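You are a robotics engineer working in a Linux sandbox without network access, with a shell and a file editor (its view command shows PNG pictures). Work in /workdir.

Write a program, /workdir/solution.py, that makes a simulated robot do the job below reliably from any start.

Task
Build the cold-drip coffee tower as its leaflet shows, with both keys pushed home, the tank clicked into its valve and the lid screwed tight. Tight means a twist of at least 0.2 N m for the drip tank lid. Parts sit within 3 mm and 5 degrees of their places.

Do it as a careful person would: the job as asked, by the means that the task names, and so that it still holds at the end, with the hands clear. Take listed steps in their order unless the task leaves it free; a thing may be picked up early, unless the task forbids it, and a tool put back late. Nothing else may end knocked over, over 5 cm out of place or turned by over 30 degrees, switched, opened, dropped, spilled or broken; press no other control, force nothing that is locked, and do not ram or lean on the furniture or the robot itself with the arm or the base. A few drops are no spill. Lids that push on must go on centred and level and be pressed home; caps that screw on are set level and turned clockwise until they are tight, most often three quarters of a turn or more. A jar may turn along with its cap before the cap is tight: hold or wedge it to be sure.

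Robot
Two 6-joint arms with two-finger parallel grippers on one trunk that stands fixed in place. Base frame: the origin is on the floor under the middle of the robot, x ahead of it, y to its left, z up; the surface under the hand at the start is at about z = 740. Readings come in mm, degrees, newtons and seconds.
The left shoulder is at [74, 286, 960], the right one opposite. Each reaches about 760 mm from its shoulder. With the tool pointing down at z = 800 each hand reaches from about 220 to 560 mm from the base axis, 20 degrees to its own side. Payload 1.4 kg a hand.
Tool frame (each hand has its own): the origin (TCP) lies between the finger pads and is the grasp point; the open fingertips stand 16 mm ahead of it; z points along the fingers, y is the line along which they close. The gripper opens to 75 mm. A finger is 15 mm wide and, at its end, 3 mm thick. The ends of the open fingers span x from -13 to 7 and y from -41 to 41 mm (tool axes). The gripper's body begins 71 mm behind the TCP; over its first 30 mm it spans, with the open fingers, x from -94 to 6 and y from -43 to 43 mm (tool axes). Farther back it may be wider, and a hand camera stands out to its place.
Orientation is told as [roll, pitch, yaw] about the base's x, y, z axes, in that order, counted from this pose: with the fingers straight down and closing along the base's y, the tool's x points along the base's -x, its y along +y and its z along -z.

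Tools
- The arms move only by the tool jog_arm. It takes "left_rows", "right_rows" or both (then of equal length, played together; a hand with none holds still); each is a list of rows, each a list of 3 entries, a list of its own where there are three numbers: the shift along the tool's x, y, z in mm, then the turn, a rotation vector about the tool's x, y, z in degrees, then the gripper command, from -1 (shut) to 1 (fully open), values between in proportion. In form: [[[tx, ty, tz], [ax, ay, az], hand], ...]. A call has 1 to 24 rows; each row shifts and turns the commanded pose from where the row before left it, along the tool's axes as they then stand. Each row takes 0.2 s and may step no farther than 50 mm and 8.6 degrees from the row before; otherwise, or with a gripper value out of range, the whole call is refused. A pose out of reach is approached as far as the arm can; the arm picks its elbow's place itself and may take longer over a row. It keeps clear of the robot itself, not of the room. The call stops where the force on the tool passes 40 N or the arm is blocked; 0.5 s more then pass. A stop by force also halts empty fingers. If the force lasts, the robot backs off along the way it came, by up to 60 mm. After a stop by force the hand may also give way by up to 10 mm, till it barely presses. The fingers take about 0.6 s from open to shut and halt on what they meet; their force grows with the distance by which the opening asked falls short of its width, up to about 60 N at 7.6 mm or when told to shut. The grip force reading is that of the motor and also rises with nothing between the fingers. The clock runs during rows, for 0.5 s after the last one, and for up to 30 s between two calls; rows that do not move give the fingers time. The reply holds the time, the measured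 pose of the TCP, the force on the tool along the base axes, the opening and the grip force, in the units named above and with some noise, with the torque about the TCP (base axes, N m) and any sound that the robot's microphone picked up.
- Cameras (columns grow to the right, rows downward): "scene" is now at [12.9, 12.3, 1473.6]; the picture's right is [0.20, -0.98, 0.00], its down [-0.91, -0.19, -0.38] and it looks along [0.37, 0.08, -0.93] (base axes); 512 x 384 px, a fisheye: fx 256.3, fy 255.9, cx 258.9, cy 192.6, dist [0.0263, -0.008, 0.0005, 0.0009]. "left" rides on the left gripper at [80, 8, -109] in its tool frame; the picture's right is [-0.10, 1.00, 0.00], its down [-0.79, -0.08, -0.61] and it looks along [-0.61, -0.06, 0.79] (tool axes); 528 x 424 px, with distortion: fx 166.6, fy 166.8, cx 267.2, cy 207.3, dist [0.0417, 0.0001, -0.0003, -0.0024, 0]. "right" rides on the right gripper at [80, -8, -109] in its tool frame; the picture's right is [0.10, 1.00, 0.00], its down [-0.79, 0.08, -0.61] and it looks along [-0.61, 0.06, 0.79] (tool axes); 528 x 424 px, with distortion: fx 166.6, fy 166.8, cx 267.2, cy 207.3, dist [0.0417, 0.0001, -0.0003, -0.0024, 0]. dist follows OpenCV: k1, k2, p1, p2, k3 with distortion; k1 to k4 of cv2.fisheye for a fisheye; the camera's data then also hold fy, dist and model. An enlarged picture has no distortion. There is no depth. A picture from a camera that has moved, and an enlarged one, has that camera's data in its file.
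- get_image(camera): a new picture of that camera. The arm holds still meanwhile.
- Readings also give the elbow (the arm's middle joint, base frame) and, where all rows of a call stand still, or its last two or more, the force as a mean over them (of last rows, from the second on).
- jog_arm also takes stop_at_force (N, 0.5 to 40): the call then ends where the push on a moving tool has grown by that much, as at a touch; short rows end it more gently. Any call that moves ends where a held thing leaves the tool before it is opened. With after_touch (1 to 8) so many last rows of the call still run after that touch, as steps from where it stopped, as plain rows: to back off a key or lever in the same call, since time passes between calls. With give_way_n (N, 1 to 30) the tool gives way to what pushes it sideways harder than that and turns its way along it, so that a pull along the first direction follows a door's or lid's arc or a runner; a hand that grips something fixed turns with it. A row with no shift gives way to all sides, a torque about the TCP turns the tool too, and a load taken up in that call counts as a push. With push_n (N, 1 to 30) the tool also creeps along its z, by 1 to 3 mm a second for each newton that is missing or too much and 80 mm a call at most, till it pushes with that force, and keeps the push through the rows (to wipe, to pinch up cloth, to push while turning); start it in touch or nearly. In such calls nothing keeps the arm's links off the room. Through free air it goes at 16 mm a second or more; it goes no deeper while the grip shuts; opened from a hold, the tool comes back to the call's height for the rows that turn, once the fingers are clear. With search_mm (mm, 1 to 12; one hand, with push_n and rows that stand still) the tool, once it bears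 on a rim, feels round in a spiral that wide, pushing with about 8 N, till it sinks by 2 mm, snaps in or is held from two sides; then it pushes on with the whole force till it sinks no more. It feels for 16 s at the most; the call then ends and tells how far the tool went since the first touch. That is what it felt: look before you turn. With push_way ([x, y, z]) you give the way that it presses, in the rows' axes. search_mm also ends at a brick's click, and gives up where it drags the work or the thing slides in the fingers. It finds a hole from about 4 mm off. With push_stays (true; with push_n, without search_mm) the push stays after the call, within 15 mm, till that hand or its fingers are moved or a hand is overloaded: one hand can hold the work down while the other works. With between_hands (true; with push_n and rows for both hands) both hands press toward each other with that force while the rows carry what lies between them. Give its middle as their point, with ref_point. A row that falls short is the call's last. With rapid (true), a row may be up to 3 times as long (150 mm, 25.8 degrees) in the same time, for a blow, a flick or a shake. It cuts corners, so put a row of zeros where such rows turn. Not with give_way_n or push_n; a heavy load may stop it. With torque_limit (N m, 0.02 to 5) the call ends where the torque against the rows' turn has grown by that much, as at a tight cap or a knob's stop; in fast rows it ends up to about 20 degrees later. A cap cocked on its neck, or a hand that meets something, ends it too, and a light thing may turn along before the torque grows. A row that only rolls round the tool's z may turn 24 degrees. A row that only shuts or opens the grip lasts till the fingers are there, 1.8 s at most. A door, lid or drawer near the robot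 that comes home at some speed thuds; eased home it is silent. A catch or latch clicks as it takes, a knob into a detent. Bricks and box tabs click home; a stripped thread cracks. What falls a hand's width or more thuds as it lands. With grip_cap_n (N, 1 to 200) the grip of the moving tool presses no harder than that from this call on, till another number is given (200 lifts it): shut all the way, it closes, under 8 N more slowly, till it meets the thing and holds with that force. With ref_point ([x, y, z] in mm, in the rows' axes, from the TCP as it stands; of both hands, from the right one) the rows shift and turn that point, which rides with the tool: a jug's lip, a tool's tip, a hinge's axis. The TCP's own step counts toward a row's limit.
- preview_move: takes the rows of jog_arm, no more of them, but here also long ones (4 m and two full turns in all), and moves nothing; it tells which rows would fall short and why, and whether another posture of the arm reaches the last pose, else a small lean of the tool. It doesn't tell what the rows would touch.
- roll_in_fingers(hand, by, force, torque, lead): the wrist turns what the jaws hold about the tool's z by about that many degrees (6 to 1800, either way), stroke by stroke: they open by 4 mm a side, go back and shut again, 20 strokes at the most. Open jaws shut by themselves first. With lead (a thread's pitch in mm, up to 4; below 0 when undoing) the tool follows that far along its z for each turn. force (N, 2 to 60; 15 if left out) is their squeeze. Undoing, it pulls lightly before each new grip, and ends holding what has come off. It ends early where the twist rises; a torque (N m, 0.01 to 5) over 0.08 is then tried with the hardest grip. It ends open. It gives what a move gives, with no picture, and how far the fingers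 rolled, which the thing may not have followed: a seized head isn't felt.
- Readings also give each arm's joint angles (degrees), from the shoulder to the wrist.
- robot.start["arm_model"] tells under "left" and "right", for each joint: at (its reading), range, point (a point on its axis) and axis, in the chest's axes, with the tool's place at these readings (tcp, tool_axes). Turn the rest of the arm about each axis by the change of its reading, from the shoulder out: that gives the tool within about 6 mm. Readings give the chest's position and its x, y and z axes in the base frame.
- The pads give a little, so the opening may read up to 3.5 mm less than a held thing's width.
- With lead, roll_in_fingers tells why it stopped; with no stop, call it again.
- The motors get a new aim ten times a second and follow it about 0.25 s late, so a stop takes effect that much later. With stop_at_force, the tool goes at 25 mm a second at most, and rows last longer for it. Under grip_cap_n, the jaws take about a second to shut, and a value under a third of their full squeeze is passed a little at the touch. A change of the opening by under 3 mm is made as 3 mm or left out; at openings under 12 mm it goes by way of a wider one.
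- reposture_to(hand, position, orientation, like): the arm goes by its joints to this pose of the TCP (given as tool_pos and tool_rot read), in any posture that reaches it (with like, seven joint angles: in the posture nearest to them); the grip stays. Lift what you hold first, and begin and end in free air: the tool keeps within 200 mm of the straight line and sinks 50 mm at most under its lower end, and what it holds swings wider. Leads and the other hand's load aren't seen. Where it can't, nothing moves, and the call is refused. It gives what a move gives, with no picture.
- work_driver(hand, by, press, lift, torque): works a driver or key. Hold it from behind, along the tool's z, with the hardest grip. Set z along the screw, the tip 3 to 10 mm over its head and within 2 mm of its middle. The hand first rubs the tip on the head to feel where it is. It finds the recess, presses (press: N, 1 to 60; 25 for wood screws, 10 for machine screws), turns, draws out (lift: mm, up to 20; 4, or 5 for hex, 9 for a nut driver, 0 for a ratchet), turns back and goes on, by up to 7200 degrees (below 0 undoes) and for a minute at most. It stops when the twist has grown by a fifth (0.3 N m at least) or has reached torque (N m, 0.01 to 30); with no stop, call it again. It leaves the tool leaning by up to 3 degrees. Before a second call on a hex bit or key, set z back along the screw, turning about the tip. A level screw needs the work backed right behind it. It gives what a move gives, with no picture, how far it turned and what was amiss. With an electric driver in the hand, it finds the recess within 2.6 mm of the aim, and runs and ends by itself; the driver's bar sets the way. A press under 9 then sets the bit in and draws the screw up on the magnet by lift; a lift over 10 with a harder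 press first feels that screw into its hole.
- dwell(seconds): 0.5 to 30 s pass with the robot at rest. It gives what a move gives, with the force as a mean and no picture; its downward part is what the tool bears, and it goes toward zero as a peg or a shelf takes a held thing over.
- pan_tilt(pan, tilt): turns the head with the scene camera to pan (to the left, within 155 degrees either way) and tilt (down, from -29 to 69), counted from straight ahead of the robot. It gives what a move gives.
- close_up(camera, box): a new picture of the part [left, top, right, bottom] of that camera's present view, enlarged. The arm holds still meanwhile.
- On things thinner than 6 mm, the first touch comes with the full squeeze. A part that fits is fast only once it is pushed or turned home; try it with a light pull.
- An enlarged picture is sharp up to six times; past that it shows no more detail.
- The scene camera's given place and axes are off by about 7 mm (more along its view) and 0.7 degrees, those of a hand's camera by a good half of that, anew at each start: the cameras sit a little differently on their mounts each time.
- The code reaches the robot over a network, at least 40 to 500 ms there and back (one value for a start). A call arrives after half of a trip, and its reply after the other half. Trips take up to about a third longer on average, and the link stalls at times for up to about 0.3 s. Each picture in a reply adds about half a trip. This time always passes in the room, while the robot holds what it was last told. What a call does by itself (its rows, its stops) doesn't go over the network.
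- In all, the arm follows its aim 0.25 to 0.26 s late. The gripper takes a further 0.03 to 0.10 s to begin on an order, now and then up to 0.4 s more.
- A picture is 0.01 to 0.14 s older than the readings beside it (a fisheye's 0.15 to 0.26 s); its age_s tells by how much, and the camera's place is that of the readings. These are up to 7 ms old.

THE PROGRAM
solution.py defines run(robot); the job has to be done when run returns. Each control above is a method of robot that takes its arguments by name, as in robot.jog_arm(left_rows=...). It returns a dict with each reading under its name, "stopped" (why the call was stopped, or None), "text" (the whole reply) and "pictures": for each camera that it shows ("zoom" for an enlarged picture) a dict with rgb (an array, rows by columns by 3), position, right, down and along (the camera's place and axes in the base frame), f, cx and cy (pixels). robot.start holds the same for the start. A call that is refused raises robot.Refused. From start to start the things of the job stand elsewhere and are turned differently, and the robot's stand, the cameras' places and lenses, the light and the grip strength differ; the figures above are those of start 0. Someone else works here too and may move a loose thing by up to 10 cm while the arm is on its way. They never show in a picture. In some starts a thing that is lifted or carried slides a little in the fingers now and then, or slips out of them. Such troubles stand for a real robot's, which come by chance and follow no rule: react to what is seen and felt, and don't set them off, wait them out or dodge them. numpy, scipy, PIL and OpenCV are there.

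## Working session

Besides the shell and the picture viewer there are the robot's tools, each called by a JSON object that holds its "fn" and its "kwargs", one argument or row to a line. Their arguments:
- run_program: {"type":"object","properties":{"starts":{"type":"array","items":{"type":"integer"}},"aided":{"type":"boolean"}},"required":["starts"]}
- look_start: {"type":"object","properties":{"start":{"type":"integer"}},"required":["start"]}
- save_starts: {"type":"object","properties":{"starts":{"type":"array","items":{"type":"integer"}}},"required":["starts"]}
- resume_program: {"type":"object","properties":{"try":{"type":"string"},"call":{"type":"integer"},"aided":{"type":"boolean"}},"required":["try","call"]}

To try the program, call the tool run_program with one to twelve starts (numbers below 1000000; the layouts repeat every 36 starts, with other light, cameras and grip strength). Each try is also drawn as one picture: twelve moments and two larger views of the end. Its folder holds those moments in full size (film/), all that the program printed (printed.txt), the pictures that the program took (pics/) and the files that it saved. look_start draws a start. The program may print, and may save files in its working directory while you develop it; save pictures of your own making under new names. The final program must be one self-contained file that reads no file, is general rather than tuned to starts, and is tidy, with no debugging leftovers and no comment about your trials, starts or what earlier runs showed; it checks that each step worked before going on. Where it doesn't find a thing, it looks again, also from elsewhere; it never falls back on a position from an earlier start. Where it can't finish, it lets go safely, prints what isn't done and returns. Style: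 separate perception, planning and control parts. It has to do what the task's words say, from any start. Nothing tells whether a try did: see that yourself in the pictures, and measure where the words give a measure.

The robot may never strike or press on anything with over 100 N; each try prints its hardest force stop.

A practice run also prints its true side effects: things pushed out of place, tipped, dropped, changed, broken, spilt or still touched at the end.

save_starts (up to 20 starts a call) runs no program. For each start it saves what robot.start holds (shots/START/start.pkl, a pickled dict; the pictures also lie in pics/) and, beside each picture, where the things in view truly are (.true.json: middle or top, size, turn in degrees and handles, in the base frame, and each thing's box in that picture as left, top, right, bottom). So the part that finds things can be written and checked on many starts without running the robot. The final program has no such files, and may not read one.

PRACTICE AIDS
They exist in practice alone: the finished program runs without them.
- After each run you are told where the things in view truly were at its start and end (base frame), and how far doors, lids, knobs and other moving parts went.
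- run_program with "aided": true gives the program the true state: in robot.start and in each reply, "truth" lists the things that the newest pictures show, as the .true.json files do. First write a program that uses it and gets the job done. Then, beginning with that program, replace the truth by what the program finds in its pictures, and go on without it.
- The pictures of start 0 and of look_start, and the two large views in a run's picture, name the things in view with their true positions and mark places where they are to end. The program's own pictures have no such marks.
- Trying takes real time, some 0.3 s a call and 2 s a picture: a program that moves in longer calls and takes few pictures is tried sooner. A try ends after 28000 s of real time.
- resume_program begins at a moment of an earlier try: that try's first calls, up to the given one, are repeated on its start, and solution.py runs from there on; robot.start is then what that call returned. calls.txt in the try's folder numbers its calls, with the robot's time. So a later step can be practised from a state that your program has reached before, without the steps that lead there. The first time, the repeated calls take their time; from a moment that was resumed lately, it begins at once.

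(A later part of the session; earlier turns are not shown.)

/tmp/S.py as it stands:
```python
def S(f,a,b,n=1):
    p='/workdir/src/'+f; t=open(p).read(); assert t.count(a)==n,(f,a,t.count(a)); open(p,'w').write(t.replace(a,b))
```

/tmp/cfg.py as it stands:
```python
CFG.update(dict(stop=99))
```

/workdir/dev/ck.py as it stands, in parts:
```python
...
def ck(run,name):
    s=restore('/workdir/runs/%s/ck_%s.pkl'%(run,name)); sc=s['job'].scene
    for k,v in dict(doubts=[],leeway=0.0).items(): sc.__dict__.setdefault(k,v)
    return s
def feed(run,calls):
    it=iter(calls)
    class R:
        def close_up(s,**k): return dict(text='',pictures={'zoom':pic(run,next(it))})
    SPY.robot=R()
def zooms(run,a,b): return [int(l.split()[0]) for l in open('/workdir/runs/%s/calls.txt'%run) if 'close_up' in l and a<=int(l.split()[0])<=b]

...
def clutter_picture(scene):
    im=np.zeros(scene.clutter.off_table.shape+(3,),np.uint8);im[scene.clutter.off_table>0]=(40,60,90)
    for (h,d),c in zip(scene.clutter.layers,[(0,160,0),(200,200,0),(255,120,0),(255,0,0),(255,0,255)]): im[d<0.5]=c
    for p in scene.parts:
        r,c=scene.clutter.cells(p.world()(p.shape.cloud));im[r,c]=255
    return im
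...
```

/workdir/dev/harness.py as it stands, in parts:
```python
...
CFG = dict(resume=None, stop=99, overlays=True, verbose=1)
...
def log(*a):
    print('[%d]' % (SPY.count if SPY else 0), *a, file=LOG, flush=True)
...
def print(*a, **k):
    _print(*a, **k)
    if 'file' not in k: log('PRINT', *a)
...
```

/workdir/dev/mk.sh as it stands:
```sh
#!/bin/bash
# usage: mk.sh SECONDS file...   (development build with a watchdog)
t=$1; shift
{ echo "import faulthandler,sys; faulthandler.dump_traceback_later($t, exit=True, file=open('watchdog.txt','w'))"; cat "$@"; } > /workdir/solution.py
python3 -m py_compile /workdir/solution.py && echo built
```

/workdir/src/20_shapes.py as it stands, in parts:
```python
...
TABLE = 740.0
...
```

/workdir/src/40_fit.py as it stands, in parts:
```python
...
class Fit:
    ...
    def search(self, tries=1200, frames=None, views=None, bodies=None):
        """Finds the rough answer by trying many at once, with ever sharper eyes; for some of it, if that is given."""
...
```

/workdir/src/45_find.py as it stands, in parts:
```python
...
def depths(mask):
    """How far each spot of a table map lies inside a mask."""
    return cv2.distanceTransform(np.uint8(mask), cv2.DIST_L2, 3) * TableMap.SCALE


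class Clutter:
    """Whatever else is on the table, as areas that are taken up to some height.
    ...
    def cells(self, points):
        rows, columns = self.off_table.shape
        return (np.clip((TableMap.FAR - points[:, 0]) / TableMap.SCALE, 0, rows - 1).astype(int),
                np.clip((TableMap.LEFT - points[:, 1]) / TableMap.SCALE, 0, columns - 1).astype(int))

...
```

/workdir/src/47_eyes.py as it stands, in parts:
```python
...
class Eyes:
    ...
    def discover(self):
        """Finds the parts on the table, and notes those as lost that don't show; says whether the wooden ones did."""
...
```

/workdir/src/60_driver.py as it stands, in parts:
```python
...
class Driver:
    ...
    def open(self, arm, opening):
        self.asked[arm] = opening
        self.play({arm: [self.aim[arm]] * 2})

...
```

```bash
cd /workdir; export OMP_NUM_THREADS=1; cat > /tmp/t8.py <<'E'
exec(open('/workdir/dev/ck.py').read())
import re
CFG['overlays']=False
run='027_start25'
n=int(re.search(r'\[(\d+)\] discover',open('/workdir/runs/%s/log.txt'%run).read()).group(1))
job=ck(run,'01')['job']; sc=job.scene
zs=zooms(run,0,n)[:8]; feed(run,zs); job.eyes.level_head=lambda:None; job.eyes.lay_down=lambda p,h:None
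keep=[]
old=Clutter.__init__
def init(s,tm,parts): keep.append(tm); old(s,tm,parts)
Clutter.__init__=init
job.eyes.discover()
tm=keep[-1]; print([k for k in tm.__dict__])
im=clutter_picture(sc); rgb=getattr(tm,'rgb',None)
c=sc.clutter.cells(np.array([[760,-250,0],[380,-760,0]]))
s=np.s_[c[0][0]:c[0][1],c[1][0]:c[1][1]]
out=np.hstack([im[s],np.uint8(np.clip(rgb[s],0,255))]) if rgb is not None else im[s]
cv2.imwrite('/tmp/mc.png',cv2.resize(out,None,fx=900/out.shape[1],fy=900/out.shape[1])[...,::-1])
E
timeout 200 python3 /tmp/t8.py 2>&1 | cut -c1-220; sed -n 1,170p src/45_find.py
```

```text
['views', 'eye', 'spots', 'covered', 'rgb', 'camera', 'f', 'centre', 'size', 'image', 'dx', 'dy', 'grain', '_distances', 'masks', 'table', 'foreign']


# =============================================================================
# Perception: finding things on the table
# =============================================================================

TABLE_COLOUR = np.array([80.0, 130.0, 175.0])


class TableMap(View):
    """Pictures from one viewpoint, redrawn as by a camera there that looks straight down."""

    SCALE, LEAST_WORTH = 0.9, 0.3
    FAR, NEAR, LEFT, RIGHT = 880.0, 130.0, 660.0, -680.0

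    def __init__(self, views):
        self.views, self.eye = views, views[0].camera.world().p
        ys, xs = np.meshgrid(np.arange(self.LEFT, self.RIGHT, -self.SCALE), np.arange(self.FAR, self.NEAR, -self.SCALE))
        self.spots = np.dstack([xs, ys, np.full_like(xs, TABLE)])
        total, weight = np.zeros(self.spots.shape, np.float32), np.zeros(xs.shape, np.float32)
        for view in views:
            at = np.float32(view.project(self.spots))
            share = np.clip(np.minimum(at, view.size - 1 - at).min(2) / 20, 0, 1).astype(np.float32) * view.f ** 2
            share *= view.camera.world().local(self.spots)[..., 2] > 25
            tile = np.float32(cv2.remap(view.rgb, at[..., 0], at[..., 1], cv2.INTER_LINEAR)) + 1
            both = (share > 0) & (weight > 0)
            if both.sum() > 500:
                tile *= np.median(total[both] / weight[both, None] / tile[both], axis=0)
            total += tile * share[..., None]
            weight += share
        self.covered = weight > 0
        rgb = total / np.maximum(weight, 1e-6)[..., None]
        blue = (rgb[..., 2] > 1.3 * rgb[..., 0]) & (rgb[..., 2] > 70)
        if blue.sum() > 500:
            rgb *= TABLE_COLOUR / np.median(rgb[blue], axis=0)
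        picture = {'rgb': np.uint8(rgb.clip(0, 255)), 'f': (self.eye[2] - TABLE) / self.SCALE,
                   'cx': (self.LEFT - self.eye[1]) / self.SCALE, 'cy': (self.FAR - self.eye[0]) / self.SCALE}
        super().__init__(picture, Frame(Pose(self.eye, np.c_[-Y, -X, -Z])))
        self.masks = self.sort_colours()
        self.table, self.foreign = self.outline()

    def sort_colours(self):
        red, green, blue = cv2.split(np.log(cv2.GaussianBlur(np.float32(self.rgb), (0, 0), 1.2) + 4))
        warmth, tint, light = red - blue, green - (red + blue) / 2, np.exp(green)
        masks = {'wood': (warmth > 0.05) & (warmth < 1.1) & (np.abs(tint) < 0.2) & (light < 160),
                 'red': (warmth > 0.5) & (tint < -0.2),
                 'brass': (warmth > 0.4) & (tint > 0.25),
                 'black': (warmth < 0.05) & (light < 72),
                 'pale': (np.abs(warmth) < 0.42) & (light > 125),
                 'blue': (warmth < -0.6) & (light > 60)}
        masks['steel'] = masks['black'] | (np.abs(warmth + 0.25) < 0.3)
        plain, teal = np.float32(masks['blue']), green - blue
        usual = cv2.blur(teal * plain, (151, 151)) / np.maximum(cv2.blur(plain, (151, 151)), 1e-3)
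        masks['glass'] = closed((teal > np.minimum(usual + 0.03, -0.2)) & (light > 60), 11)
        return {name: mask & self.covered for name, mask in masks.items()}

    def outline(self):
        """Masks of the table top and of the big pale things on it."""
        table, foreign = np.zeros((2, *self.covered.shape), np.uint8)
        patches = [c for c in outlines(opened(self.masks['blue'], 21)) if cv2.contourArea(c) > 8000]
        if patches:
            cv2.fillConvexPoly(table, cv2.convexHull(np.vstack(patches)), 1)
        _, labels = cv2.connectedComponents(np.uint8(~closed(self.masks['pale'], 7) & self.covered))
        enclosed = labels != np.bincount(labels[self.masks['blue']], minlength=1).argmax()
        for contour in outlines(opened(closed(enclosed & self.covered, 15), 81)):
            if np.ptp(contour, axis=0).max() * self.SCALE > 120:
                cv2.fillConvexPoly(foreign, cv2.convexHull(contour), 1)
        return table > 0, foreign > 0

    def lookup(self, image, pixels):
        at = np.rint(pixels).astype(int)
        return image[at[..., 1].clip(0, self.size[1] - 1), at[..., 0].clip(0, self.size[0] - 1)]

    def scan(self, kind, rest, taken):
        """The likeliest poses of a part that rests so, best first; taken masks what is spoken for."""
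        shape = SHAPES[kind]
        mask = self.masks[COLOURS[kind]] & ~taken
        pitch = 4.0 if shape.radius > 80 else 2.5
        upright_round = shape.round and abs(rest[2, 2]) > 0.99
        span = 180 if COLOURS[kind] == 'wood' and kind != 'upright' else 360
        yaws = [0.0] if upright_round else np.arange(0, span, 4.0 if shape.radius > 80 else 10.0)
        spots = self.spots[::round(pitch / self.SCALE), ::round(pitch / self.SCALE)].reshape(-1, 3)
        spots = spots[self.lookup(self.table & ~self.foreign, self.project(spots))]
        size = max(3, round(np.sort(np.ptp(shape.corners, axis=0))[1] / self.SCALE / 1.5))
        middles = spots + Z * (resting(shape, rest)(shape.middle)[2] - TABLE)
        density = self.lookup(cv2.blur(np.float32(mask), (size, size)), self.project(middles))
        if kind == 'key':
            density *= self.lookup(cv2.blur(np.float32(mask), (61, 61)), self.project(middles)) < 0.45
        spots = spots[density > 0.3]
        cells = np.round(spots[:, 0] / 90) * 100 + np.round(spots[:, 1] / 90)
        found, core = [], shape.core()
        for cell, yaw in itertools.product(np.unique(cells), yaws):
            here = spots[cells == cell]
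            pose = resting(shape, rz(yaw) @ rest, *here[0, :2])
            shifts = here - here[0]
            share = self.lookup(mask, self.slid(pose(core), shifts)).mean(1)
            shifts, share = shifts[share > 0.55], share[share > 0.55]
            if len(shifts):
                score = self.likeness(shape, pose, shifts, 0.7 * pitch / self.SCALE) * np.minimum(share, 0.8)
                found.append((score.max(), pose.shifted(shifts[score.argmax()])))
        best = []
        for _, pose in sorted(found, key=lambda f: -f[0])[:60]:
            if all(np.abs(pose(core) - other(core)).max() > 12 for other in best):
                best.append(pose)
        return best

    def slid(self, points, shifts):
        """The pixels of points for each of many shifts along the table."""
        return self.project(points) - shifts[:, None, 1::-1] * (self.f / (self.eye[2] - points[:, 2:]))

    def likeness(self, shape, pose, shifts, blur):
        points, tangents, _ = shape.edges(pose.local(self.eye))
        every = max(1, len(points) // 90)
        points, tangents = pose(points[::every]), tangents[::every] @ pose.R.T
        along = self.project(points + tangents) - self.project(points)
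        facing = np.round(np.arctan2(along[:, 0], -along[:, 1]) / np.pi * self.DIRECTIONS).astype(int)
        at = np.rint(self.slid(points, shifts)).astype(int).clip(0, self.size - 1)
        far = self.distances()[facing % self.DIRECTIONS, at[..., 1], at[..., 0]]
        return (1 / (1 + (far / blur) ** 2)).mean(1)

    def silhouette(self, body):
        mask = np.zeros(self.covered.shape, np.uint8)
        for solid in body.shape.solids:
            if body.world()(solid.corners)[:, 2].max() < self.eye[2] - 40:
                hull = cv2.convexHull(np.int32(self.project(body.world()(solid.corners)).clip(-4000, 4000)))
                cv2.fillConvexPoly(mask, hull, 1)
        return mask > 0

    def find(self, kind, rests, taken, blockers, doubted=()):
        """The best match for a part as (worth, pose), or (0, None).

        The first way to rest is preferred, and so are matches away from the doubted places.
        """
        best = (0.0, 0.0, None)
        for rest in rests:
            for pose in self.scan(kind, rest, taken)[:10 if kind == 'key' else 5]:
                ground = Frame(Pose(pose(SHAPES[kind].middle)))
                body = Frame(ground.pose.inv() @ pose, ground, SHAPES[kind])
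                fit = Fit([self], [body], {ground: spread(3, 3, 4, 1, 1, 5)}, blockers).search(300).refine((3, 2, 2))
                inside, mask = self.silhouette(body), self.masks[COLOURS[kind]] & ~taken
                rim = grown(inside, 17) & ~grown(inside, 5)
                share, spill = (mask[part].sum() / (part.sum() + 1) for part in (inside, rim))
                worth = fit.support([body]) * min(1.0, share / 0.6) * (1 - spill * (0.25 if body.shape.glass else 1))
                doubts = sum(norm(body.world()(body.shape.middle) - place) < 14 for place in doubted)
                rank = (worth + (worth > self.LEAST_WORTH)) * (1.0 if rest is rests[0] else 0.88) * 0.8 ** min(doubts, 2)
                best = max(best, (rank, worth, body.world()), key=lambda b: b[0])
        return best[1:]


def outlines(mask):
    return cv2.findContours(np.uint8(mask), cv2.RETR_EXTERNAL, cv2.CHAIN_APPROX_SIMPLE)[0]


def grown(mask, size):
    return cv2.dilate(np.uint8(mask), np.ones((size, size))) > 0


def closed(mask, size):
    return ~grown(~grown(mask, size), size)


def opened(mask, size):
    return ~closed(~mask, size)


def depths(mask):
    """How far each spot of a table map lies inside a mask."""
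    return cv2.distanceTransform(np.uint8(mask), cv2.DIST_L2, 3) * TableMap.SCALE
```

View /tmp/mc.png

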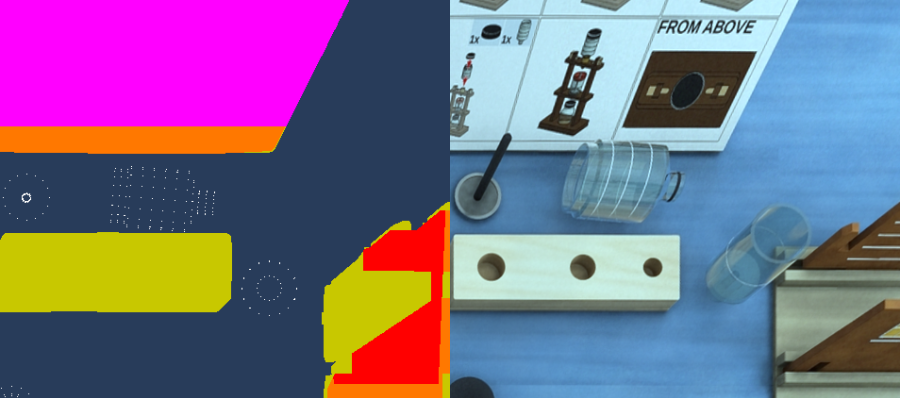

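```bash
cd /workdir; export OMP_NUM_THREADS=1; cat > /tmp/e1.py <<'E'
exec(open('/tmp/S.py').read())
S('45_find.py','''        self.off_table = depths(table_map.table)
''','''        self.off_table, self.eye = depths(table_map.table), table_map.eye
''')
S('45_find.py','''        """The least gap at these points; the outlines of higher things count as that much smaller than they look."""
        cells, heights = self.cells(points), points[:, 2] - TABLE
        return min(np.maximum(np.maximum(away[cells] + leeway * (1 if height > self.LOW else 0.3), 0) - 1,
                              heights - height).min() for height, away in self.layers)
''','''        """The least gap at these points.

        With leeway, outlines count as smaller than they look, and what the camera looked through counts as free.
        """
        cells, heights, gaps = self.cells(points), points[:, 2] - TABLE, []
        if leeway:
            stretch = (self.eye[2] - TABLE) / np.maximum(self.eye[2] - points[:, 2:], 100)
            behind = self.cells(self.eye + (points - self.eye) * stretch)
        for height, away in self.layers:
            room = away[cells] + leeway * (1 if height > self.LOW else 0.3)
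            if leeway and height < self.HIGH:
                room = np.maximum(room, np.minimum(away[behind], away[cells] + 30))
            gaps.append(np.maximum(np.maximum(room, 0) - 1, heights - height).min())
        return min(gaps)
''')
S('55_grasps.py','self.scene.leeway < 12:','self.scene.leeway < 24:')
E
cat /tmp/S.py; python3 /tmp/e1.py; (timeout 120 python3 dev/mock.py 7 > /tmp/mock.txt 2>&1 &); timeout 200 python3 /tmp/t7.py 2>&1 | cut -c1-220 | sed -n 16,28p; sleep 25; tail -5 /tmp/mock.txt | cut -c1-200; cat dev/b.sh; grep -n "CFG" dev/harness.py | head -20
```

```text
def S(f,a,b,n=1):
    p='/workdir/src/'+f; t=open(p).read(); assert t.count(a)==n,(f,a,t.count(a)); open(p,'w').write(t.replace(a,b))
0 0 []
0 4 [(np.float64(4.8), 'right', array([-9.,  0., 55.]), 90), (np.float64(4.8), 'right', array([-9.,  0., 40.]), 90)]
2 0 []
2 4 [(np.float64(4.8), 'right', array([-9.,  0., 55.]), 90), (np.float64(4.8), 'right', array([-9.,  0., 40.]), 90)]
13 0 []
13 4 [(np.float64(4.8), 'right', array([-9.,  0., 55.]), 90), (np.float64(4.8), 'right', array([-9.,  0., 40.]), 90)]
right [ 0.  0. 40.] 45 [-0.1 -0.7 -0.7] ['palm-clutter -1.0', 'f1-clutter -1.0', 'f2-clutter -1.0', 'wrist-clutter -1.0']
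right [ 4.  0. 44.] 45 [ 0.1 -0.7 -0.7] ['palm-clutter 9.3', 'f1-clutter -1.0', 'f2-clutter -1.0', 'wrist-clutter 5.9']
right [ 4.  0. 44.] 45 [-0.1 -0.7 -0.7] ['palm-clutter -1.0', 'f1-clutter -1.0', 'f2-clutter -1.0', 'wrist-clutter -1.0']
right [ 6.  0. 46.] 45 [ 0.1 -0.7 -0.7] ['palm-clutter 9.3', 'f1-clutter -1.0', 'f2-clutter -1.0', 'wrist-clutter 5.9']
right [ 6.  0. 46.] 45 [-0.1 -0.7 -0.7] ['palm-clutter -1.0', 'f1-clutter -1.0', 'f2-clutter -1.0', 'wrist-clutter -1.0']
right [ 4.  0. 48.] 30 [ 0.1 -0.9 -0.5] ['palm-clutter 4.2', 'f1-clutter -1.0', 'f2-clutter -1.0', 'wrist-clutter -1.0']
right [ 0.  0. 40.] 54 [-0.1 -0.6 -0.8] ['palm-clutter -1.0', 'f1-clutter -1.0', 'f2-clutter -1.0', 'wrist-clutter -1.0']
  seating the spreader      2.8s pick spreader r t54 w56 c1.6 | fit r t54 w56 c4.2 
  seating the narrow shelf  2.7s pick narrow shelf l t42 w26 c2.5 | handover | fit r t90 w10 c1.5 
  seating the key           1.5s pick key r t52 w16 c1.5 | fit r t52 w16 c2.1 
  seating the key           3.2s pick key r t15 w16 c0.5 | put [470. -90.] | pick key l t30 w14 c0.4 | fit l t30 w14 c3.4 
  seating the valve         2.3s pick valve r t45 w32 c0.0 | fit r t45 w32 c1.7 
#!/bin/bash
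# usage: b.sh 'CFG overrides' [experiment file]
cd /workdir
echo "CFG.update(dict($1))" > /tmp/cfg.py
dev/mk.sh ${WD:-2400} src/*.py dev/harness.py /tmp/cfg.py $2
5:CFG = dict(resume=None, stop=99, overlays=True, verbose=1)
70:    if SPY and CFG['overlays']: overlay(s, sys._getframe(1).f_code.co_name)
75:    if CFG['overlays'] and SPY and sys._getframe(1).f_code.co_name not in ('gone', 'best_of'): overlay(s, sys._getframe(1).f_code.co_name)
76:    if CFG['verbose'] > 1 and SPY and not any(isinstance(v, TableMap) for v in s.views):
147:    if CFG['resume']:
148:        state = restore(CFG['resume']); job = state['job']; SPY.count = state['count']
155:            if state['step'] <= k < CFG['stop']:
```

```bash
cd /workdir; sleep 5; tail -4 /tmp/mock.txt | cut -c1-200; WD=3200 dev/b.sh 'stop=99'; python3 -c "import ast;ast.parse(open('solution.py').read())"; rm -rf /tmp/src_bak4; cp -r src /tmp/src_bak4; df -h /workdir | tail -1; pgrep -fa python | head
```

```text
  seating the valve         2.3s pick valve r t45 w32 c0.0 | fit r t45 w32 c1.7 
  screwing the lid on       6.9s pick tank r t33 w58 c3.9 | pick lid l t0 w58 c2.8 | screw at [260. -82. 828.] lean 32 stroke 100 (1s) | fit l t32 w58 c0.0 
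  seating the tank          0.6s fit r t105 w58 c4.2 
  OK rows 4237 calls 449 cpu 41
built
/dev/vda        252G  9.8G   72G  13% /
```

{"fn": "run_program", "kwargs": {
  "starts": [28,29,30,31,32,33,34,35]
}}

```text
start 28: the program ran to its end; ended at 1602 s after 919 calls; force stops 0; side effects: none; picture: runs/028_start28/film.png
truly, at the start (base frame, mm): coffee tower base middle [523.0, 12.0, 752.0], turned -93.0 degrees; stepped upright middle [495.0, 298.0, 754.0], turned -92.0 degrees; tusk key middle [441.0, 146.0, 751.0], turned -156.0 degrees; stepped upright middle [499.0, 385.0, 754.0], turned -92.0 degrees; tusk key middle [407.0, -47.0, 751.0], turned -123.0 degrees; wide shelf middle [488.0, 478.0, 753.0], turned -2.0 degrees; narrow shelf middle [591.0, 208.0, 745.0], turned -176.0 degrees; coffee carafe middle [654.0, -2.0, 776.0], turned -30.0 degrees; carafe funnel middle [509.0, -242.0, 749.0], turned 119.0 degrees; grounds chamber middle [490.0, -323.0, 780.0], turned -80.0 degrees; mesh filter middle [416.0, -296.0, 777.0], turned -159.0 degrees; drip spreader middle [398.0, -193.0, 748.0], turned -20.0 degrees; drip valve middle [598.0, -203.0, 762.0], turned 41.0 degrees; drip tank middle [705.0, -142.0, 769.0], turned 82.0 degrees; drip tank lid middle [513.0, -150.0, 747.0], turned -42.0 degrees; batten rest middle [482.0, 392.0, 744.0], turned -92.0 degrees
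truly, at the end (base frame, mm): coffee tower base middle [523.0, 12.0, 752.0], turned -93.0 degrees; stepped upright middle [520.0, -46.0, 883.0], turned 177.0 degrees; tusk key middle [526.0, 69.0, 1008.0], turned 87.0 degrees; stepped upright middle [525.0, 70.0, 883.0], turned 177.0 degrees; tusk key middle [520.0, -48.0, 1008.0], turned -93.0 degrees; wide shelf middle [523.0, 12.0, 872.0], turned -93.0 degrees; narrow shelf middle [523.0, 12.0, 992.0], turned 87.0 degrees; coffee carafe middle [522.0, 11.0, 792.0], turned -34.0 degrees; carafe funnel middle [521.0, 11.0, 829.0], turned 177.0 degrees; grounds chamber middle [522.0, 12.0, 897.0], turned -65.0 degrees; mesh filter middle [523.0, 11.0, 918.0], turned -133.0 degrees; drip spreader middle [522.0, 12.0, 938.0], turned 36.0 degrees; drip valve middle [523.0, 12.0, 993.0], turned 53.0 degrees; drip tank middle [523.0, 12.0, 1049.0], turned 138.0 degrees; drip tank lid middle [523.0, 12.0, 1095.0], turned -106.0 degrees; biscuit railing middle [385.0, -570.0, 764.0], turned -90.0 degrees
screwing the lid on: a pose is out of reach
end at step 17, t 1602 real 1740

start 29: the program ran to its end; ended at 1864 s after 894 calls; force stops 0; side effects: none; picture: runs/028_start29/film.png
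truly, at the start (base frame, mm): coffee tower base middle [382.0, -115.0, 752.0], turned -93.0 degrees; stepped upright middle [395.0, 52.0, 754.0], turned -97.0 degrees; tusk key middle [232.0, -437.0, 751.0], turned -66.0 degrees; stepped upright middle [406.0, 139.0, 754.0], turned -97.0 degrees; tusk key middle [257.0, -37.0, 751.0], turned 160.0 degrees; wide shelf middle [403.0, 233.0, 753.0], turned -7.0 degrees; narrow shelf middle [536.0, -124.0, 745.0], turned -85.0 degrees; coffee carafe middle [627.0, -144.0, 776.0], turned -85.0 degrees; carafe funnel middle [222.0, -303.0, 749.0], turned -74.0 degrees; grounds chamber middle [313.0, -359.0, 780.0], turned 23.0 degrees; mesh filter middle [207.0, -135.0, 777.0], turned -105.0 degrees; drip spreader middle [211.0, -221.0, 748.0], turned 94.0 degrees; drip valve middle [479.0, -272.0, 762.0], turned -26.0 degrees; drip tank middle [412.0, -385.0, 769.0], turned -110.0 degrees; drip tank lid middle [292.0, -549.0, 747.0], turned -78.0 degrees; batten rest middle [390.0, 148.0, 744.0], turned -97.0 degrees
truly, at the end (base frame, mm): coffee tower base middle [382.0, -115.0, 752.0], turned -94.0 degrees; stepped upright middle [379.0, -173.0, 883.0], turned 176.0 degrees; tusk key middle [379.0, -172.0, 1008.0], turned -93.0 degrees; stepped upright middle [386.0, -57.0, 883.0], turned 176.0 degrees; tusk key middle [386.0, -57.0, 1008.0], turned 86.0 degrees; wide shelf middle [383.0, -115.0, 872.0], turned 86.0 degrees; narrow shelf middle [383.0, -115.0, 992.0], turned -94.0 degrees; coffee carafe middle [382.0, -115.0, 792.0], turned -74.0 degrees; carafe funnel middle [383.0, -116.0, 829.0], turned -136.0 degrees; grounds chamber middle [383.0, -115.0, 897.0], turned 98.0 degrees; mesh filter middle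 [383.0, -115.0, 918.0], turned -21.0 degrees; drip spreader middle [384.0, -115.0, 938.0], turned 136.0 degrees; drip valve middle [383.0, -116.0, 993.0], turned 3.0 degrees; drip tank middle [383.0, -116.0, 1049.0], turned 179.0 degrees; drip tank lid middle [383.0, -116.0, 1095.0], turned -118.0 degrees; biscuit railing middle [235.0, -720.0, 764.0], turned -90.0 degrees
seating the carafe: the carafe is not where it was
end at step 17, t 1864 real 1961

start 30: the program ran to its end; ended at 1597 s after 880 calls; force stops 0; side effects: none; picture: runs/028_start30/film.png
truly, at the start (base frame, mm): coffee tower base middle [510.0, 136.0, 752.0], turned -82.0 degrees; stepped upright middle [524.0, 332.0, 754.0], turned -87.0 degrees; tusk key middle [348.0, 99.0, 751.0], turned -39.0 degrees; stepped upright middle [520.0, 420.0, 754.0], turned -87.0 degrees; tusk key middle [633.0, -8.0, 751.0], turned 99.0 degrees; wide shelf middle [502.0, 512.0, 753.0], turned 3.0 degrees; narrow shelf middle [710.0, 112.0, 745.0], turned 160.0 degrees; coffee carafe middle [492.0, -147.0, 776.0], turned -105.0 degrees; carafe funnel middle [376.0, -13.0, 749.0], turned -99.0 degrees; grounds chamber middle [508.0, -32.0, 780.0], turned -1.0 degrees; mesh filter middle [396.0, -151.0, 777.0], turned 167.0 degrees; drip spreader middle [311.0, -135.0, 748.0], turned 158.0 degrees; drip valve middle [507.0, -366.0, 762.0], turned 166.0 degrees; drip tank middle [665.0, -323.0, 769.0], turned 34.0 degrees; drip tank lid middle [416.0, -264.0, 747.0], turned -166.0 degrees; batten rest middle [503.0, 426.0, 744.0], turned -87.0 degrees
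truly, at the end (base frame, mm): coffee tower base middle [510.0, 136.0, 752.0], turned -82.0 degrees; stepped upright middle [518.0, 78.0, 883.0], turned -172.0 degrees; tusk key middle [518.0, 79.0, 1008.0], turned -82.0 degrees; stepped upright middle [502.0, 194.0, 883.0], turned -172.0 degrees; tusk key middle [503.0, 193.0, 1008.0], turned 97.0 degrees; wide shelf middle [511.0, 136.0, 872.0], turned -82.0 degrees; narrow shelf middle [511.0, 136.0, 992.0], turned 98.0 degrees; coffee carafe middle [509.0, 136.0, 792.0], turned -69.0 degrees; carafe funnel middle [509.0, 136.0, 829.0], turned -76.0 degrees; grounds chamber middle [511.0, 136.0, 897.0], turned -23.0 degrees; mesh filter middle [511.0, 136.0, 918.0], turned -139.0 degrees; drip spreader middle [511.0, 136.0, 938.0], turned -136.0 degrees; drip valve middle [511.0, 136.0, 993.0], turned -129.0 degrees; drip tank middle [511.0, 136.0, 1049.0], turned -161.0 degrees; drip tank lid middle [511.0, 136.0, 1095.0], turned -178.0 degrees; biscuit railing middle [335.0, -570.0, 764.0], turned -90.0 degrees
end at step 17, t 1597 real 1724

start 31: the program ran to its end; ended at 781 s after 413 calls; force stops 0; side effects: none; picture: runs/028_start31/film.png
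truly, at the start (base frame, mm): coffee tower base middle [369.0, -107.0, 752.0], turned -91.0 degrees; stepped upright middle [394.0, 72.0, 754.0], turned -79.0 degrees; tusk key middle [257.0, -447.0, 751.0], turned -152.0 degrees; stepped upright middle [378.0, 158.0, 754.0], turned -79.0 degrees; tusk key middle [230.0, -210.0, 751.0], turned -40.0 degrees; wide shelf middle [347.0, 246.0, 753.0], turned 11.0 degrees; narrow shelf middle [556.0, -121.0, 745.0], turned -94.0 degrees; coffee carafe middle [485.0, -296.0, 776.0], turned 174.0 degrees; carafe funnel middle [229.0, -277.0, 749.0], turned 1.0 degrees; grounds chamber middle [403.0, -545.0, 780.0], turned 38.0 degrees; mesh filter middle [249.0, -138.0, 777.0], turned 60.0 degrees; drip spreader middle [250.0, -379.0, 748.0], turned -173.0 degrees; drip valve middle [561.0, -434.0, 762.0], turned -66.0 degrees; drip tank middle [304.0, -564.0, 769.0], turned -168.0 degrees; drip tank lid middle [323.0, -274.0, 747.0], turned 62.0 degrees; batten rest middle [361.0, 161.0, 744.0], turned -79.0 degrees
truly, at the end (base frame, mm): coffee tower base middle [369.0, -107.0, 752.0], turned -91.0 degrees; stepped upright middle [368.0, -166.0, 883.0], turned 179.0 degrees; tusk key middle [257.0, -447.0, 751.0], turned -152.0 degrees; stepped upright middle [370.0, -50.0, 883.0], turned 179.0 degrees; tusk key middle [230.0, -210.0, 751.0], turned -40.0 degrees; wide shelf middle [347.0, 246.0, 753.0], turned 11.0 degrees; narrow shelf middle [522.0, -66.0, 745.0], turned -83.0 degrees; coffee carafe middle [368.0, -108.0, 792.0], turned -156.0 degrees; carafe funnel middle [368.0, -108.0, 829.0], turned -14.0 degrees; grounds chamber middle [403.0, -545.0, 780.0], turned 38.0 degrees; mesh filter middle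 [249.0, -138.0, 777.0], turned 60.0 degrees; drip spreader middle [250.0, -379.0, 748.0], turned -173.0 degrees; drip valve middle [561.0, -434.0, 762.0], turned -66.0 degrees; drip tank middle [304.0, -564.0, 769.0], turned -168.0 degrees; drip tank lid middle [323.0, -274.0, 747.0], turned 62.0 degrees; biscuit railing middle [235.0, -720.0, 764.0], turned -90.0 degrees
fetching what the tower would shut in: the chamber is out of reach
seating the wide shelf: the fingers missed the wide shelf
seating the wide shelf: the fingers missed the wide shelf
seating the wide shelf: the fingers missed the wide shelf
seating the wide shelf: the fingers missed the wide shelf
seating the wide shelf: the fingers missed the wide shelf
seating the wide shelf: the fingers missed the wide shelf
seating the wide shelf: the fingers missed the wide shelf
seating the wide shelf: the fingers missed the wide shelf
Not done: seating the wide shelf; seating the chamber; seating the filter; seating the spreader; seating the narrow shelf; seating the key; seating the key; seating the valve; screwing the lid on; seating the tank; clearing the hands.
end at step 7, t 780 real 654

start 32: the program ran to its end; ended at 2003 s after 980 calls; force stops 0; side effects: none; picture: runs/028_start32/film.png
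truly, at the start (base frame, mm): coffee tower base middle [434.0, -31.0, 752.0], turned -85.0 degrees; stepped upright middle [473.0, 148.0, 754.0], turned -101.0 degrees; tusk key middle [277.0, 155.0, 751.0], turned -5.0 degrees; stepped upright middle [489.0, 234.0, 754.0], turned -101.0 degrees; tusk key middle [537.0, -87.0, 751.0], turned -117.0 degrees; wide shelf middle [492.0, 327.0, 753.0], turned -11.0 degrees; narrow shelf middle [610.0, -143.0, 745.0], turned -91.0 degrees; coffee carafe middle [309.0, -284.0, 776.0], turned 17.0 degrees; carafe funnel middle [289.0, -177.0, 749.0], turned 19.0 degrees; grounds chamber middle [614.0, -320.0, 780.0], turned -92.0 degrees; mesh filter middle [574.0, -513.0, 777.0], turned 78.0 degrees; drip spreader middle [302.0, -42.0, 748.0], turned 177.0 degrees; drip valve middle [399.0, -313.0, 762.0], turned -31.0 degrees; drip tank middle [387.0, -424.0, 769.0], turned 137.0 degrees; drip tank lid middle [451.0, -211.0, 747.0], turned 42.0 degrees; batten rest middle [474.0, 243.0, 744.0], turned -101.0 degrees
truly, at the end (base frame, mm): coffee tower base middle [434.0, -31.0, 752.0], turned -85.0 degrees; stepped upright middle [439.0, -89.0, 883.0], turned -175.0 degrees; tusk key middle [429.0, 26.0, 1008.0], turned 95.0 degrees; stepped upright middle [428.0, 26.0, 883.0], turned -175.0 degrees; tusk key middle [439.0, -88.0, 1008.0], turned -85.0 degrees; wide shelf middle [433.0, -31.0, 872.0], turned -85.0 degrees; narrow shelf middle [433.0, -31.0, 992.0], turned -85.0 degrees; coffee carafe middle [433.0, -32.0, 792.0], turned 37.0 degrees; carafe funnel middle [432.0, -33.0, 829.0], turned 10.0 degrees; grounds chamber middle [433.0, -31.0, 897.0], turned -88.0 degrees; mesh filter middle [433.0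, -32.0, 918.0], turned 126.0 degrees; drip spreader middle [433.0, -31.0, 938.0], turned 139.0 degrees; drip valve middle [432.0, -31.0, 993.0], turned 2.0 degrees; drip tank middle [432.0, -31.0, 1049.0], turned 170.0 degrees; drip tank lid middle [432.0, -31.0, 1095.0], turned -63.0 degrees; biscuit railing middle [285.0, -620.0, 764.0], turned -90.0 degrees
fetching what the tower would shut in: the key is out of reach
seating the narrow shelf: the fingers missed the narrow shelf
seating the narrow shelf: the fingers missed the narrow shelf
seating the narrow shelf: the fingers missed the narrow shelf
seating the narrow shelf: the fingers missed the narrow shelf
seating the key: the key is not where it was
end at step 17, t 2003 real 2004

start 33: the program ran to its end; ended at 1743 s after 945 calls; force stops 0; side effects: none; picture: runs/028_start33/film.png
truly, at the start (base frame, mm): coffee tower base middle [455.0, -92.0, 752.0], turned -92.0 degrees; stepped upright middle [379.0, 117.0, 754.0], turned -102.0 degrees; tusk key middle [299.0, 3.0, 751.0], turned -120.0 degrees; stepped upright middle [397.0, 204.0, 754.0], turned -102.0 degrees; tusk key middle [350.0, -181.0, 751.0], turned 175.0 degrees; wide shelf middle [403.0, 296.0, 753.0], turned -12.0 degrees; narrow shelf middle [582.0, 21.0, 745.0], turned 85.0 degrees; coffee carafe middle [304.0, -306.0, 776.0], turned -116.0 degrees; carafe funnel middle [257.0, -217.0, 749.0], turned -71.0 degrees; grounds chamber middle [315.0, -529.0, 780.0], turned -58.0 degrees; mesh filter middle [272.0, -129.0, 777.0], turned -176.0 degrees; drip spreader middle [402.0, -330.0, 748.0], turned -151.0 degrees; drip valve middle [478.0, -536.0, 762.0], turned -4.0 degrees; drip tank middle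 [667.0, -128.0, 769.0], turned -162.0 degrees; drip tank lid middle [424.0, -456.0, 747.0], turned -96.0 degrees; batten rest middle [382.0, 213.0, 744.0], turned -102.0 degrees
truly, at the end (base frame, mm): coffee tower base middle [455.0, -92.0, 752.0], turned -92.0 degrees; stepped upright middle [453.0, -150.0, 883.0], turned 178.0 degrees; tusk key middle [456.0, -35.0, 1008.0], turned 88.0 degrees; stepped upright middle [456.0, -34.0, 883.0], turned 178.0 degrees; tusk key middle [453.0, -150.0, 1008.0], turned -92.0 degrees; wide shelf middle [454.0, -92.0, 872.0], turned 88.0 degrees; narrow shelf middle [454.0, -93.0, 992.0], turned 88.0 degrees; coffee carafe middle [454.0, -93.0, 792.0], turned -87.0 degrees; carafe funnel middle [454.0, -93.0, 829.0], turned -116.0 degrees; grounds chamber middle [454.0, -92.0, 897.0], turned -77.0 degrees; mesh filter middle [453.0, -93.0, 918.0], turned -119.0 degrees; drip spreader middle [453.0, -93.0, 938.0], turned -76.0 degrees; drip valve middle [454.0, -93.0, 993.0], turned 55.0 degrees; drip tank middle [454.0, -93.0, 1049.0], turned -139.0 degrees; drip tank lid middle [454.0, -93.0, 1095.0], turned 168.0 degrees; biscuit railing middle [285.0, -670.0, 764.0], turned -90.0 degrees
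fetching what the tower would shut in: the fingers missed the tank
end at step 17, t 1743 real 1842

start 34: the program ran to its end; ended at 1644 s after 981 calls; force stops 0; side effects: none; picture: runs/028_start34/film.png
truly, at the start (base frame, mm): coffee tower base middle [490.0, 141.0, 752.0], turned -84.0 degrees; stepped upright middle [473.0, 336.0, 754.0], turned -90.0 degrees; tusk key middle [405.0, -39.0, 751.0], turned -178.0 degrees; stepped upright middle [473.0, 424.0, 754.0], turned -90.0 degrees; tusk key middle [288.0, 292.0, 751.0], turned -171.0 degrees; wide shelf middle [458.0, 516.0, 753.0], turned 0.0 degrees; narrow shelf middle [640.0, 144.0, 745.0], turned 91.0 degrees; coffee carafe middle [476.0, -115.0, 776.0], turned 169.0 degrees; carafe funnel middle [338.0, 17.0, 749.0], turned -117.0 degrees; grounds chamber middle [349.0, -348.0, 780.0], turned -95.0 degrees; mesh filter middle [636.0, -327.0, 777.0], turned -67.0 degrees; drip spreader middle [327.0, -144.0, 748.0], turned 92.0 degrees; drip valve middle [647.0, 14.0, 762.0], turned 174.0 degrees; drip tank middle [633.0, -92.0, 768.0], turned 0.0 degrees; drip tank lid middle [430.0, -202.0, 747.0], turned -170.0 degrees; biscuit railing middle [335.0, -470.0, 764.0], turned -90.0 degrees
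truly, at the end (base frame, mm): coffee tower base middle [490.0, 142.0, 752.0], turned -84.0 degrees; stepped upright middle [496.0, 84.0, 883.0], turned -174.0 degrees; tusk key middle [485.0, 199.0, 1008.0], turned 96.0 degrees; stepped upright middle [484.0, 199.0, 883.0], turned -174.0 degrees; tusk key middle [496.0, 83.0, 1008.0], turned -84.0 degrees; wide shelf middle [490.0, 142.0, 872.0], turned -84.0 degrees; narrow shelf middle [490.0, 141.0, 992.0], turned -84.0 degrees; coffee carafe middle [489.0, 142.0, 792.0], turned -172.0 degrees; carafe funnel middle [488.0, 143.0, 829.0], turned -82.0 degrees; grounds chamber middle [489.0, 142.0, 897.0], turned -29.0 degrees; mesh filter middle [489.0, 142.0, 918.0], turned -44.0 degrees; drip spreader middle [490.0, 143.0, 938.0], turned 159.0 degrees; drip valve middle [491.0, 142.0, 993.0], turned -167.0 degrees; drip tank middle [633.0, -92.0, 768.0], turned 0.0 degrees; drip tank lid middle [356.0, 0.0, 747.0], turned -141.0 degrees; biscuit railing middle [335.0, -570.0, 764.0], turned -90.0 degrees
fetching what the tower would shut in: the tank is out of reach
fetching what the tower would shut in: the tank is out of reach
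fetching what the tower would shut in: the tank is out of reach
seating the key: the key is not where it was
screwing the lid on: the fingers missed the tank
screwing the lid on: the fingers missed the tank
screwing the lid on: the fingers missed the tank
screwing the lid on: the fingers missed the tank
screwing the lid on: the fingers missed the tank
screwing the lid on: the fingers missed the tank
screwing the lid on: the fingers missed the tank
screwing the lid on: the fingers missed the tank
Not done: screwing the lid on; seating the tank; clearing the hands.
end at step 15, t 1644 real 1719

start 35: the program ran to its end; ended at 1534 s after 884 calls; force stops 0; side effects: none; picture: runs/028_start35/film.png
truly, at the start (base frame, mm): coffee tower base middle [545.0, 53.0, 752.0], turned -98.0 degrees; stepped upright middle [543.0, 230.0, 754.0], turned -91.0 degrees; tusk key middle [394.0, -65.0, 751.0], turned 85.0 degrees; stepped upright middle [545.0, 318.0, 754.0], turned -91.0 degrees; tusk key middle [391.0, 104.0, 751.0], turned -177.0 degrees; wide shelf middle [533.0, 410.0, 753.0], turned -1.0 degrees; narrow shelf middle [655.0, 25.0, 745.0], turned -90.0 degrees; coffee carafe middle [733.0, -57.0, 776.0], turned -164.0 degrees; carafe funnel middle [565.0, -147.0, 749.0], turned 45.0 degrees; grounds chamber middle [396.0, -277.0, 780.0], turned -156.0 degrees; mesh filter middle [488.0, -116.0, 777.0], turned -166.0 degrees; drip spreader middle [431.0, -188.0, 748.0], turned 87.0 degrees; drip valve middle [393.0, -365.0, 762.0], turned 160.0 degrees; drip tank middle [613.0, -451.0, 769.0], turned -116.0 degrees; drip tank lid middle [486.0, -328.0, 747.0], turned -74.0 degrees; batten rest middle [528.0, 324.0, 744.0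], turned -91.0 degrees
truly, at the end (base frame, mm): coffee tower base middle [545.0, 53.0, 752.0], turned -98.0 degrees; stepped upright middle [552.0, 111.0, 883.0], turned 172.0 degrees; tusk key middle [552.0, 111.0, 1008.0], turned 82.0 degrees; stepped upright middle [536.0, -4.0, 883.0], turned 172.0 degrees; tusk key middle [537.0, -4.0, 1008.0], turned -98.0 degrees; wide shelf middle [544.0, 54.0, 872.0], turned -98.0 degrees; narrow shelf middle [545.0, 54.0, 992.0], turned -98.0 degrees; coffee carafe middle [544.0, 53.0, 792.0], turned -144.0 degrees; carafe funnel middle [544.0, 52.0, 829.0], turned 6.0 degrees; grounds chamber middle [544.0, 54.0, 897.0], turned -104.0 degrees; mesh filter middle [544.0, 53.0, 918.0], turned -144.0 degrees; drip spreader middle [543.0, 54.0, 938.0], turned 125.0 degrees; drip valve middle [544.0, 54.0, 993.0], turned -130.0 degrees; drip tank middle [544.0, 54.0, 1049.0], turned 98.0 degrees; drip tank lid middle [544.0, 54.0, 1095.0], turned -148.0 degrees; biscuit railing middle [385.0, -570.0, 764.0], turned -90.0 degrees
end at step 17, t 1534 real 1666
```

```bash
cd /workdir; grep -n "wide shelf" runs/028_start31/log.txt | head -30 | cut -c1-220; echo; grep -n "tank" runs/028_start34/log.txt | head -50 | cut -c1-220
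```

```text
204:[230] ===== 7 seating the wide shelf
213:[240]   sight right wide shelf -> True (1.0s) 
216:[249]    close_in right wide shelf Grasp [0. 0. 1.] TROUBLE the fingers missed the wide shelf
217:[249]   pick wide shelf Hold(right t30 w58@[-0.4  0.  17.7] c3.2 o75) TROUBLE the fingers missed the wide shelf
218:[249]  fetch wide shelf Purpose TROUBLE the fingers missed the wide shelf
219:[249] PRINT seating the wide shelf: the fingers missed the wide shelf
222:[260]  strayed [TableMap] -> [wide shelf] (0.1s) 
231:[266]   sight right wide shelf -> True (0.8s) 
234:[272]    close_in right wide shelf Grasp [ 0.1 -0.5  0.9] TROUBLE the fingers missed the wide shelf
235:[272]   pick wide shelf Hold(right t30 w58@[-25.4   0.   17.7] c2.3 o75) TROUBLE the fingers missed the wide shelf
236:[272]  fetch wide shelf Purpose TROUBLE the fingers missed the wide shelf
237:[272] PRINT seating the wide shelf: the fingers missed the wide shelf
249:[289]   sight right wide shelf -> True (1.0s) 
252:[294]    close_in right wide shelf Grasp [ 0.  -0.3  1. ] TROUBLE the fingers missed the wide shelf
253:[294]   pick wide shelf Hold(right t15 w58@[ 4.6  0.  17.3] c3.8 o75) TROUBLE the fingers missed the wide shelf
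254:[294]  fetch wide shelf Purpose TROUBLE the fingers missed the wide shelf
255:[294] PRINT seating the wide shelf: the fingers missed the wide shelf
267:[311]   sight right wide shelf -> True (0.9s) 
270:[316]    close_in right wide shelf Grasp [-0. -0.  1.] TROUBLE the fingers missed the wide shelf
271:[316]   pick wide shelf Hold(right t0 w58@[50.5  0.  16.3] c2.6 o75) TROUBLE the fingers missed the wide shelf
272:[316]  fetch wide shelf Purpose TROUBLE the fingers missed the wide shelf
273:[316] PRINT seating the wide shelf: the fingers missed the wide shelf
285:[333]   sight right wide shelf -> True (0.7s) 
288:[339]    close_in right wide shelf Grasp [-0. -0.  1.] TROUBLE the fingers missed the wide shelf
289:[339]   pick wide shelf Hold(right t0 w58@[25.5  0.  16.3] c3.7 o75) TROUBLE the fingers missed the wide shelf
290:[339]  fetch wide shelf Purpose TROUBLE the fingers missed the wide shelf
291:[339] PRINT seating the wide shelf: the fingers missed the wide shelf
303:[356]   sight right wide shelf -> True (0.8s) 
306:[363]    close_in right wide shelf Grasp [ 0.  -0.3  1. ] TROUBLE the fingers missed the wide shelf
307:[363]   pick wide shelf Hold(right t15 w58@[29.6  0.  17.3] c2.6 o75) TROUBLE the fingers missed the wide shelf

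143:[156]  shift tank Purpose TROUBLE the tank is out of reach
144:[156] PRINT fetching what the tower would shut in: the tank is out of reach
152:[168]  shift tank Purpose TROUBLE the tank is out of reach
153:[168] PRINT fetching what the tower would shut in: the tank is out of reach
161:[180]  shift tank Purpose TROUBLE the tank is out of reach
162:[180] PRINT fetching what the tower would shut in: the tank is out of reach
545:[661]  strayed [TableMap] -> [tank,key] (0.0s) 
665:[803]   sight right tank -> True (0.7s) 
668:[809]    close_in right tank Grasp [-0.9  0.   0.5] TROUBLE the fingers missed the tank
669:[809]   pick tank Hold(right t63 w58@[-7.9  0.  59.2] c1.7 o75) TROUBLE the fingers missed the tank
670:[809]  fetch tank Purpose TROUBLE the fingers missed the tank
671:[809] PRINT screwing the lid on: the fingers missed the tank
674:[820]  strayed [TableMap] -> [tank] (0.0s) 
683:[826]   sight right tank -> True (0.9s) 
686:[832]    close_in right tank Grasp [-0.8  0.   0.6] TROUBLE the fingers missed the tank
687:[832]   pick tank Hold(right t54 w58@[-7.3  0.  45.3] c1.6 o75) TROUBLE the fingers missed the tank
688:[832]  fetch tank Purpose TROUBLE the fingers missed the tank
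689:[832] PRINT screwing the lid on: the fingers missed the tank
692:[843]  strayed [TableMap] -> [tank] (0.0s) 
701:[849]   sight right tank -> True (0.7s) 
704:[854]    close_in right tank Grasp [-0.9  0.   0.5] TROUBLE the fingers missed the tank
705:[854]   pick tank Hold(right t62 w58@[-7.9  0.  74.2] c2.5 o75) TROUBLE the fingers missed the tank
706:[854]  fetch tank Purpose TROUBLE the fingers missed the tank
707:[854] PRINT screwing the lid on: the fingers missed the tank
710:[865]  strayed [TableMap] -> [tank] (0.0s) 
719:[871]   sight right tank -> True (0.6s) 
722:[880]    close_in right tank Grasp [-0.9  0.   0.5] TROUBLE the fingers missed the tank
723:[880]   pick tank Hold(right t62 w58@[-7.9  0.  59.2] c3.6 o75) TROUBLE the fingers missed the tank
724:[880]  fetch tank Purpose TROUBLE the fingers missed the tank
725:[880] PRINT screwing the lid on: the fingers missed the tank
728:[891]  strayed [TableMap] -> [tank] (0.0s) 
737:[897]   sight right tank -> True (0.7s) 
740:[906]    close_in right tank Grasp [-0.8  0.   0.6] TROUBLE the fingers missed the tank
741:[906]   pick tank Hold(right t54 w58@[-7.3  0.  45.3] c3.6 o75) TROUBLE the fingers missed the tank
742:[906]  fetch tank Purpose TROUBLE the fingers missed the tank
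743:[906] PRINT screwing the lid on: the fingers missed the tank
746:[917]  strayed [TableMap] -> [tank] (0.0s) 
755:[923]   sight right tank -> True (0.7s) 
758:[930]    close_in right tank Grasp [-0.9  0.   0.5] TROUBLE the fingers missed the tank
759:[930]   pick tank Hold(right t62 w58@[-7.9  0.  74.2] c3.6 o75) TROUBLE the fingers missed the tank
760:[930]  fetch tank Purpose TROUBLE the fingers missed the tank
761:[930] PRINT screwing the lid on: the fingers missed the tank
764:[941]  strayed [TableMap] -> [tank] (0.0s) 
773:[947]   sight right tank -> True (0.7s) 
776:[953]    close_in right tank Grasp [-0.9  0.   0.5] TROUBLE the fingers missed the tank
777:[953]   pick tank Hold(right t62 w58@[-7.9  0.  59.2] c5.7 o75) TROUBLE the fingers missed the tank
778:[953]  fetch tank Purpose TROUBLE the fingers missed the tank
779:[953] PRINT screwing the lid on: the fingers missed the tank
782:[964]  strayed [TableMap] -> [tank] (0.0s) 
791:[970]   sight right tank -> True (0.7s) 
```

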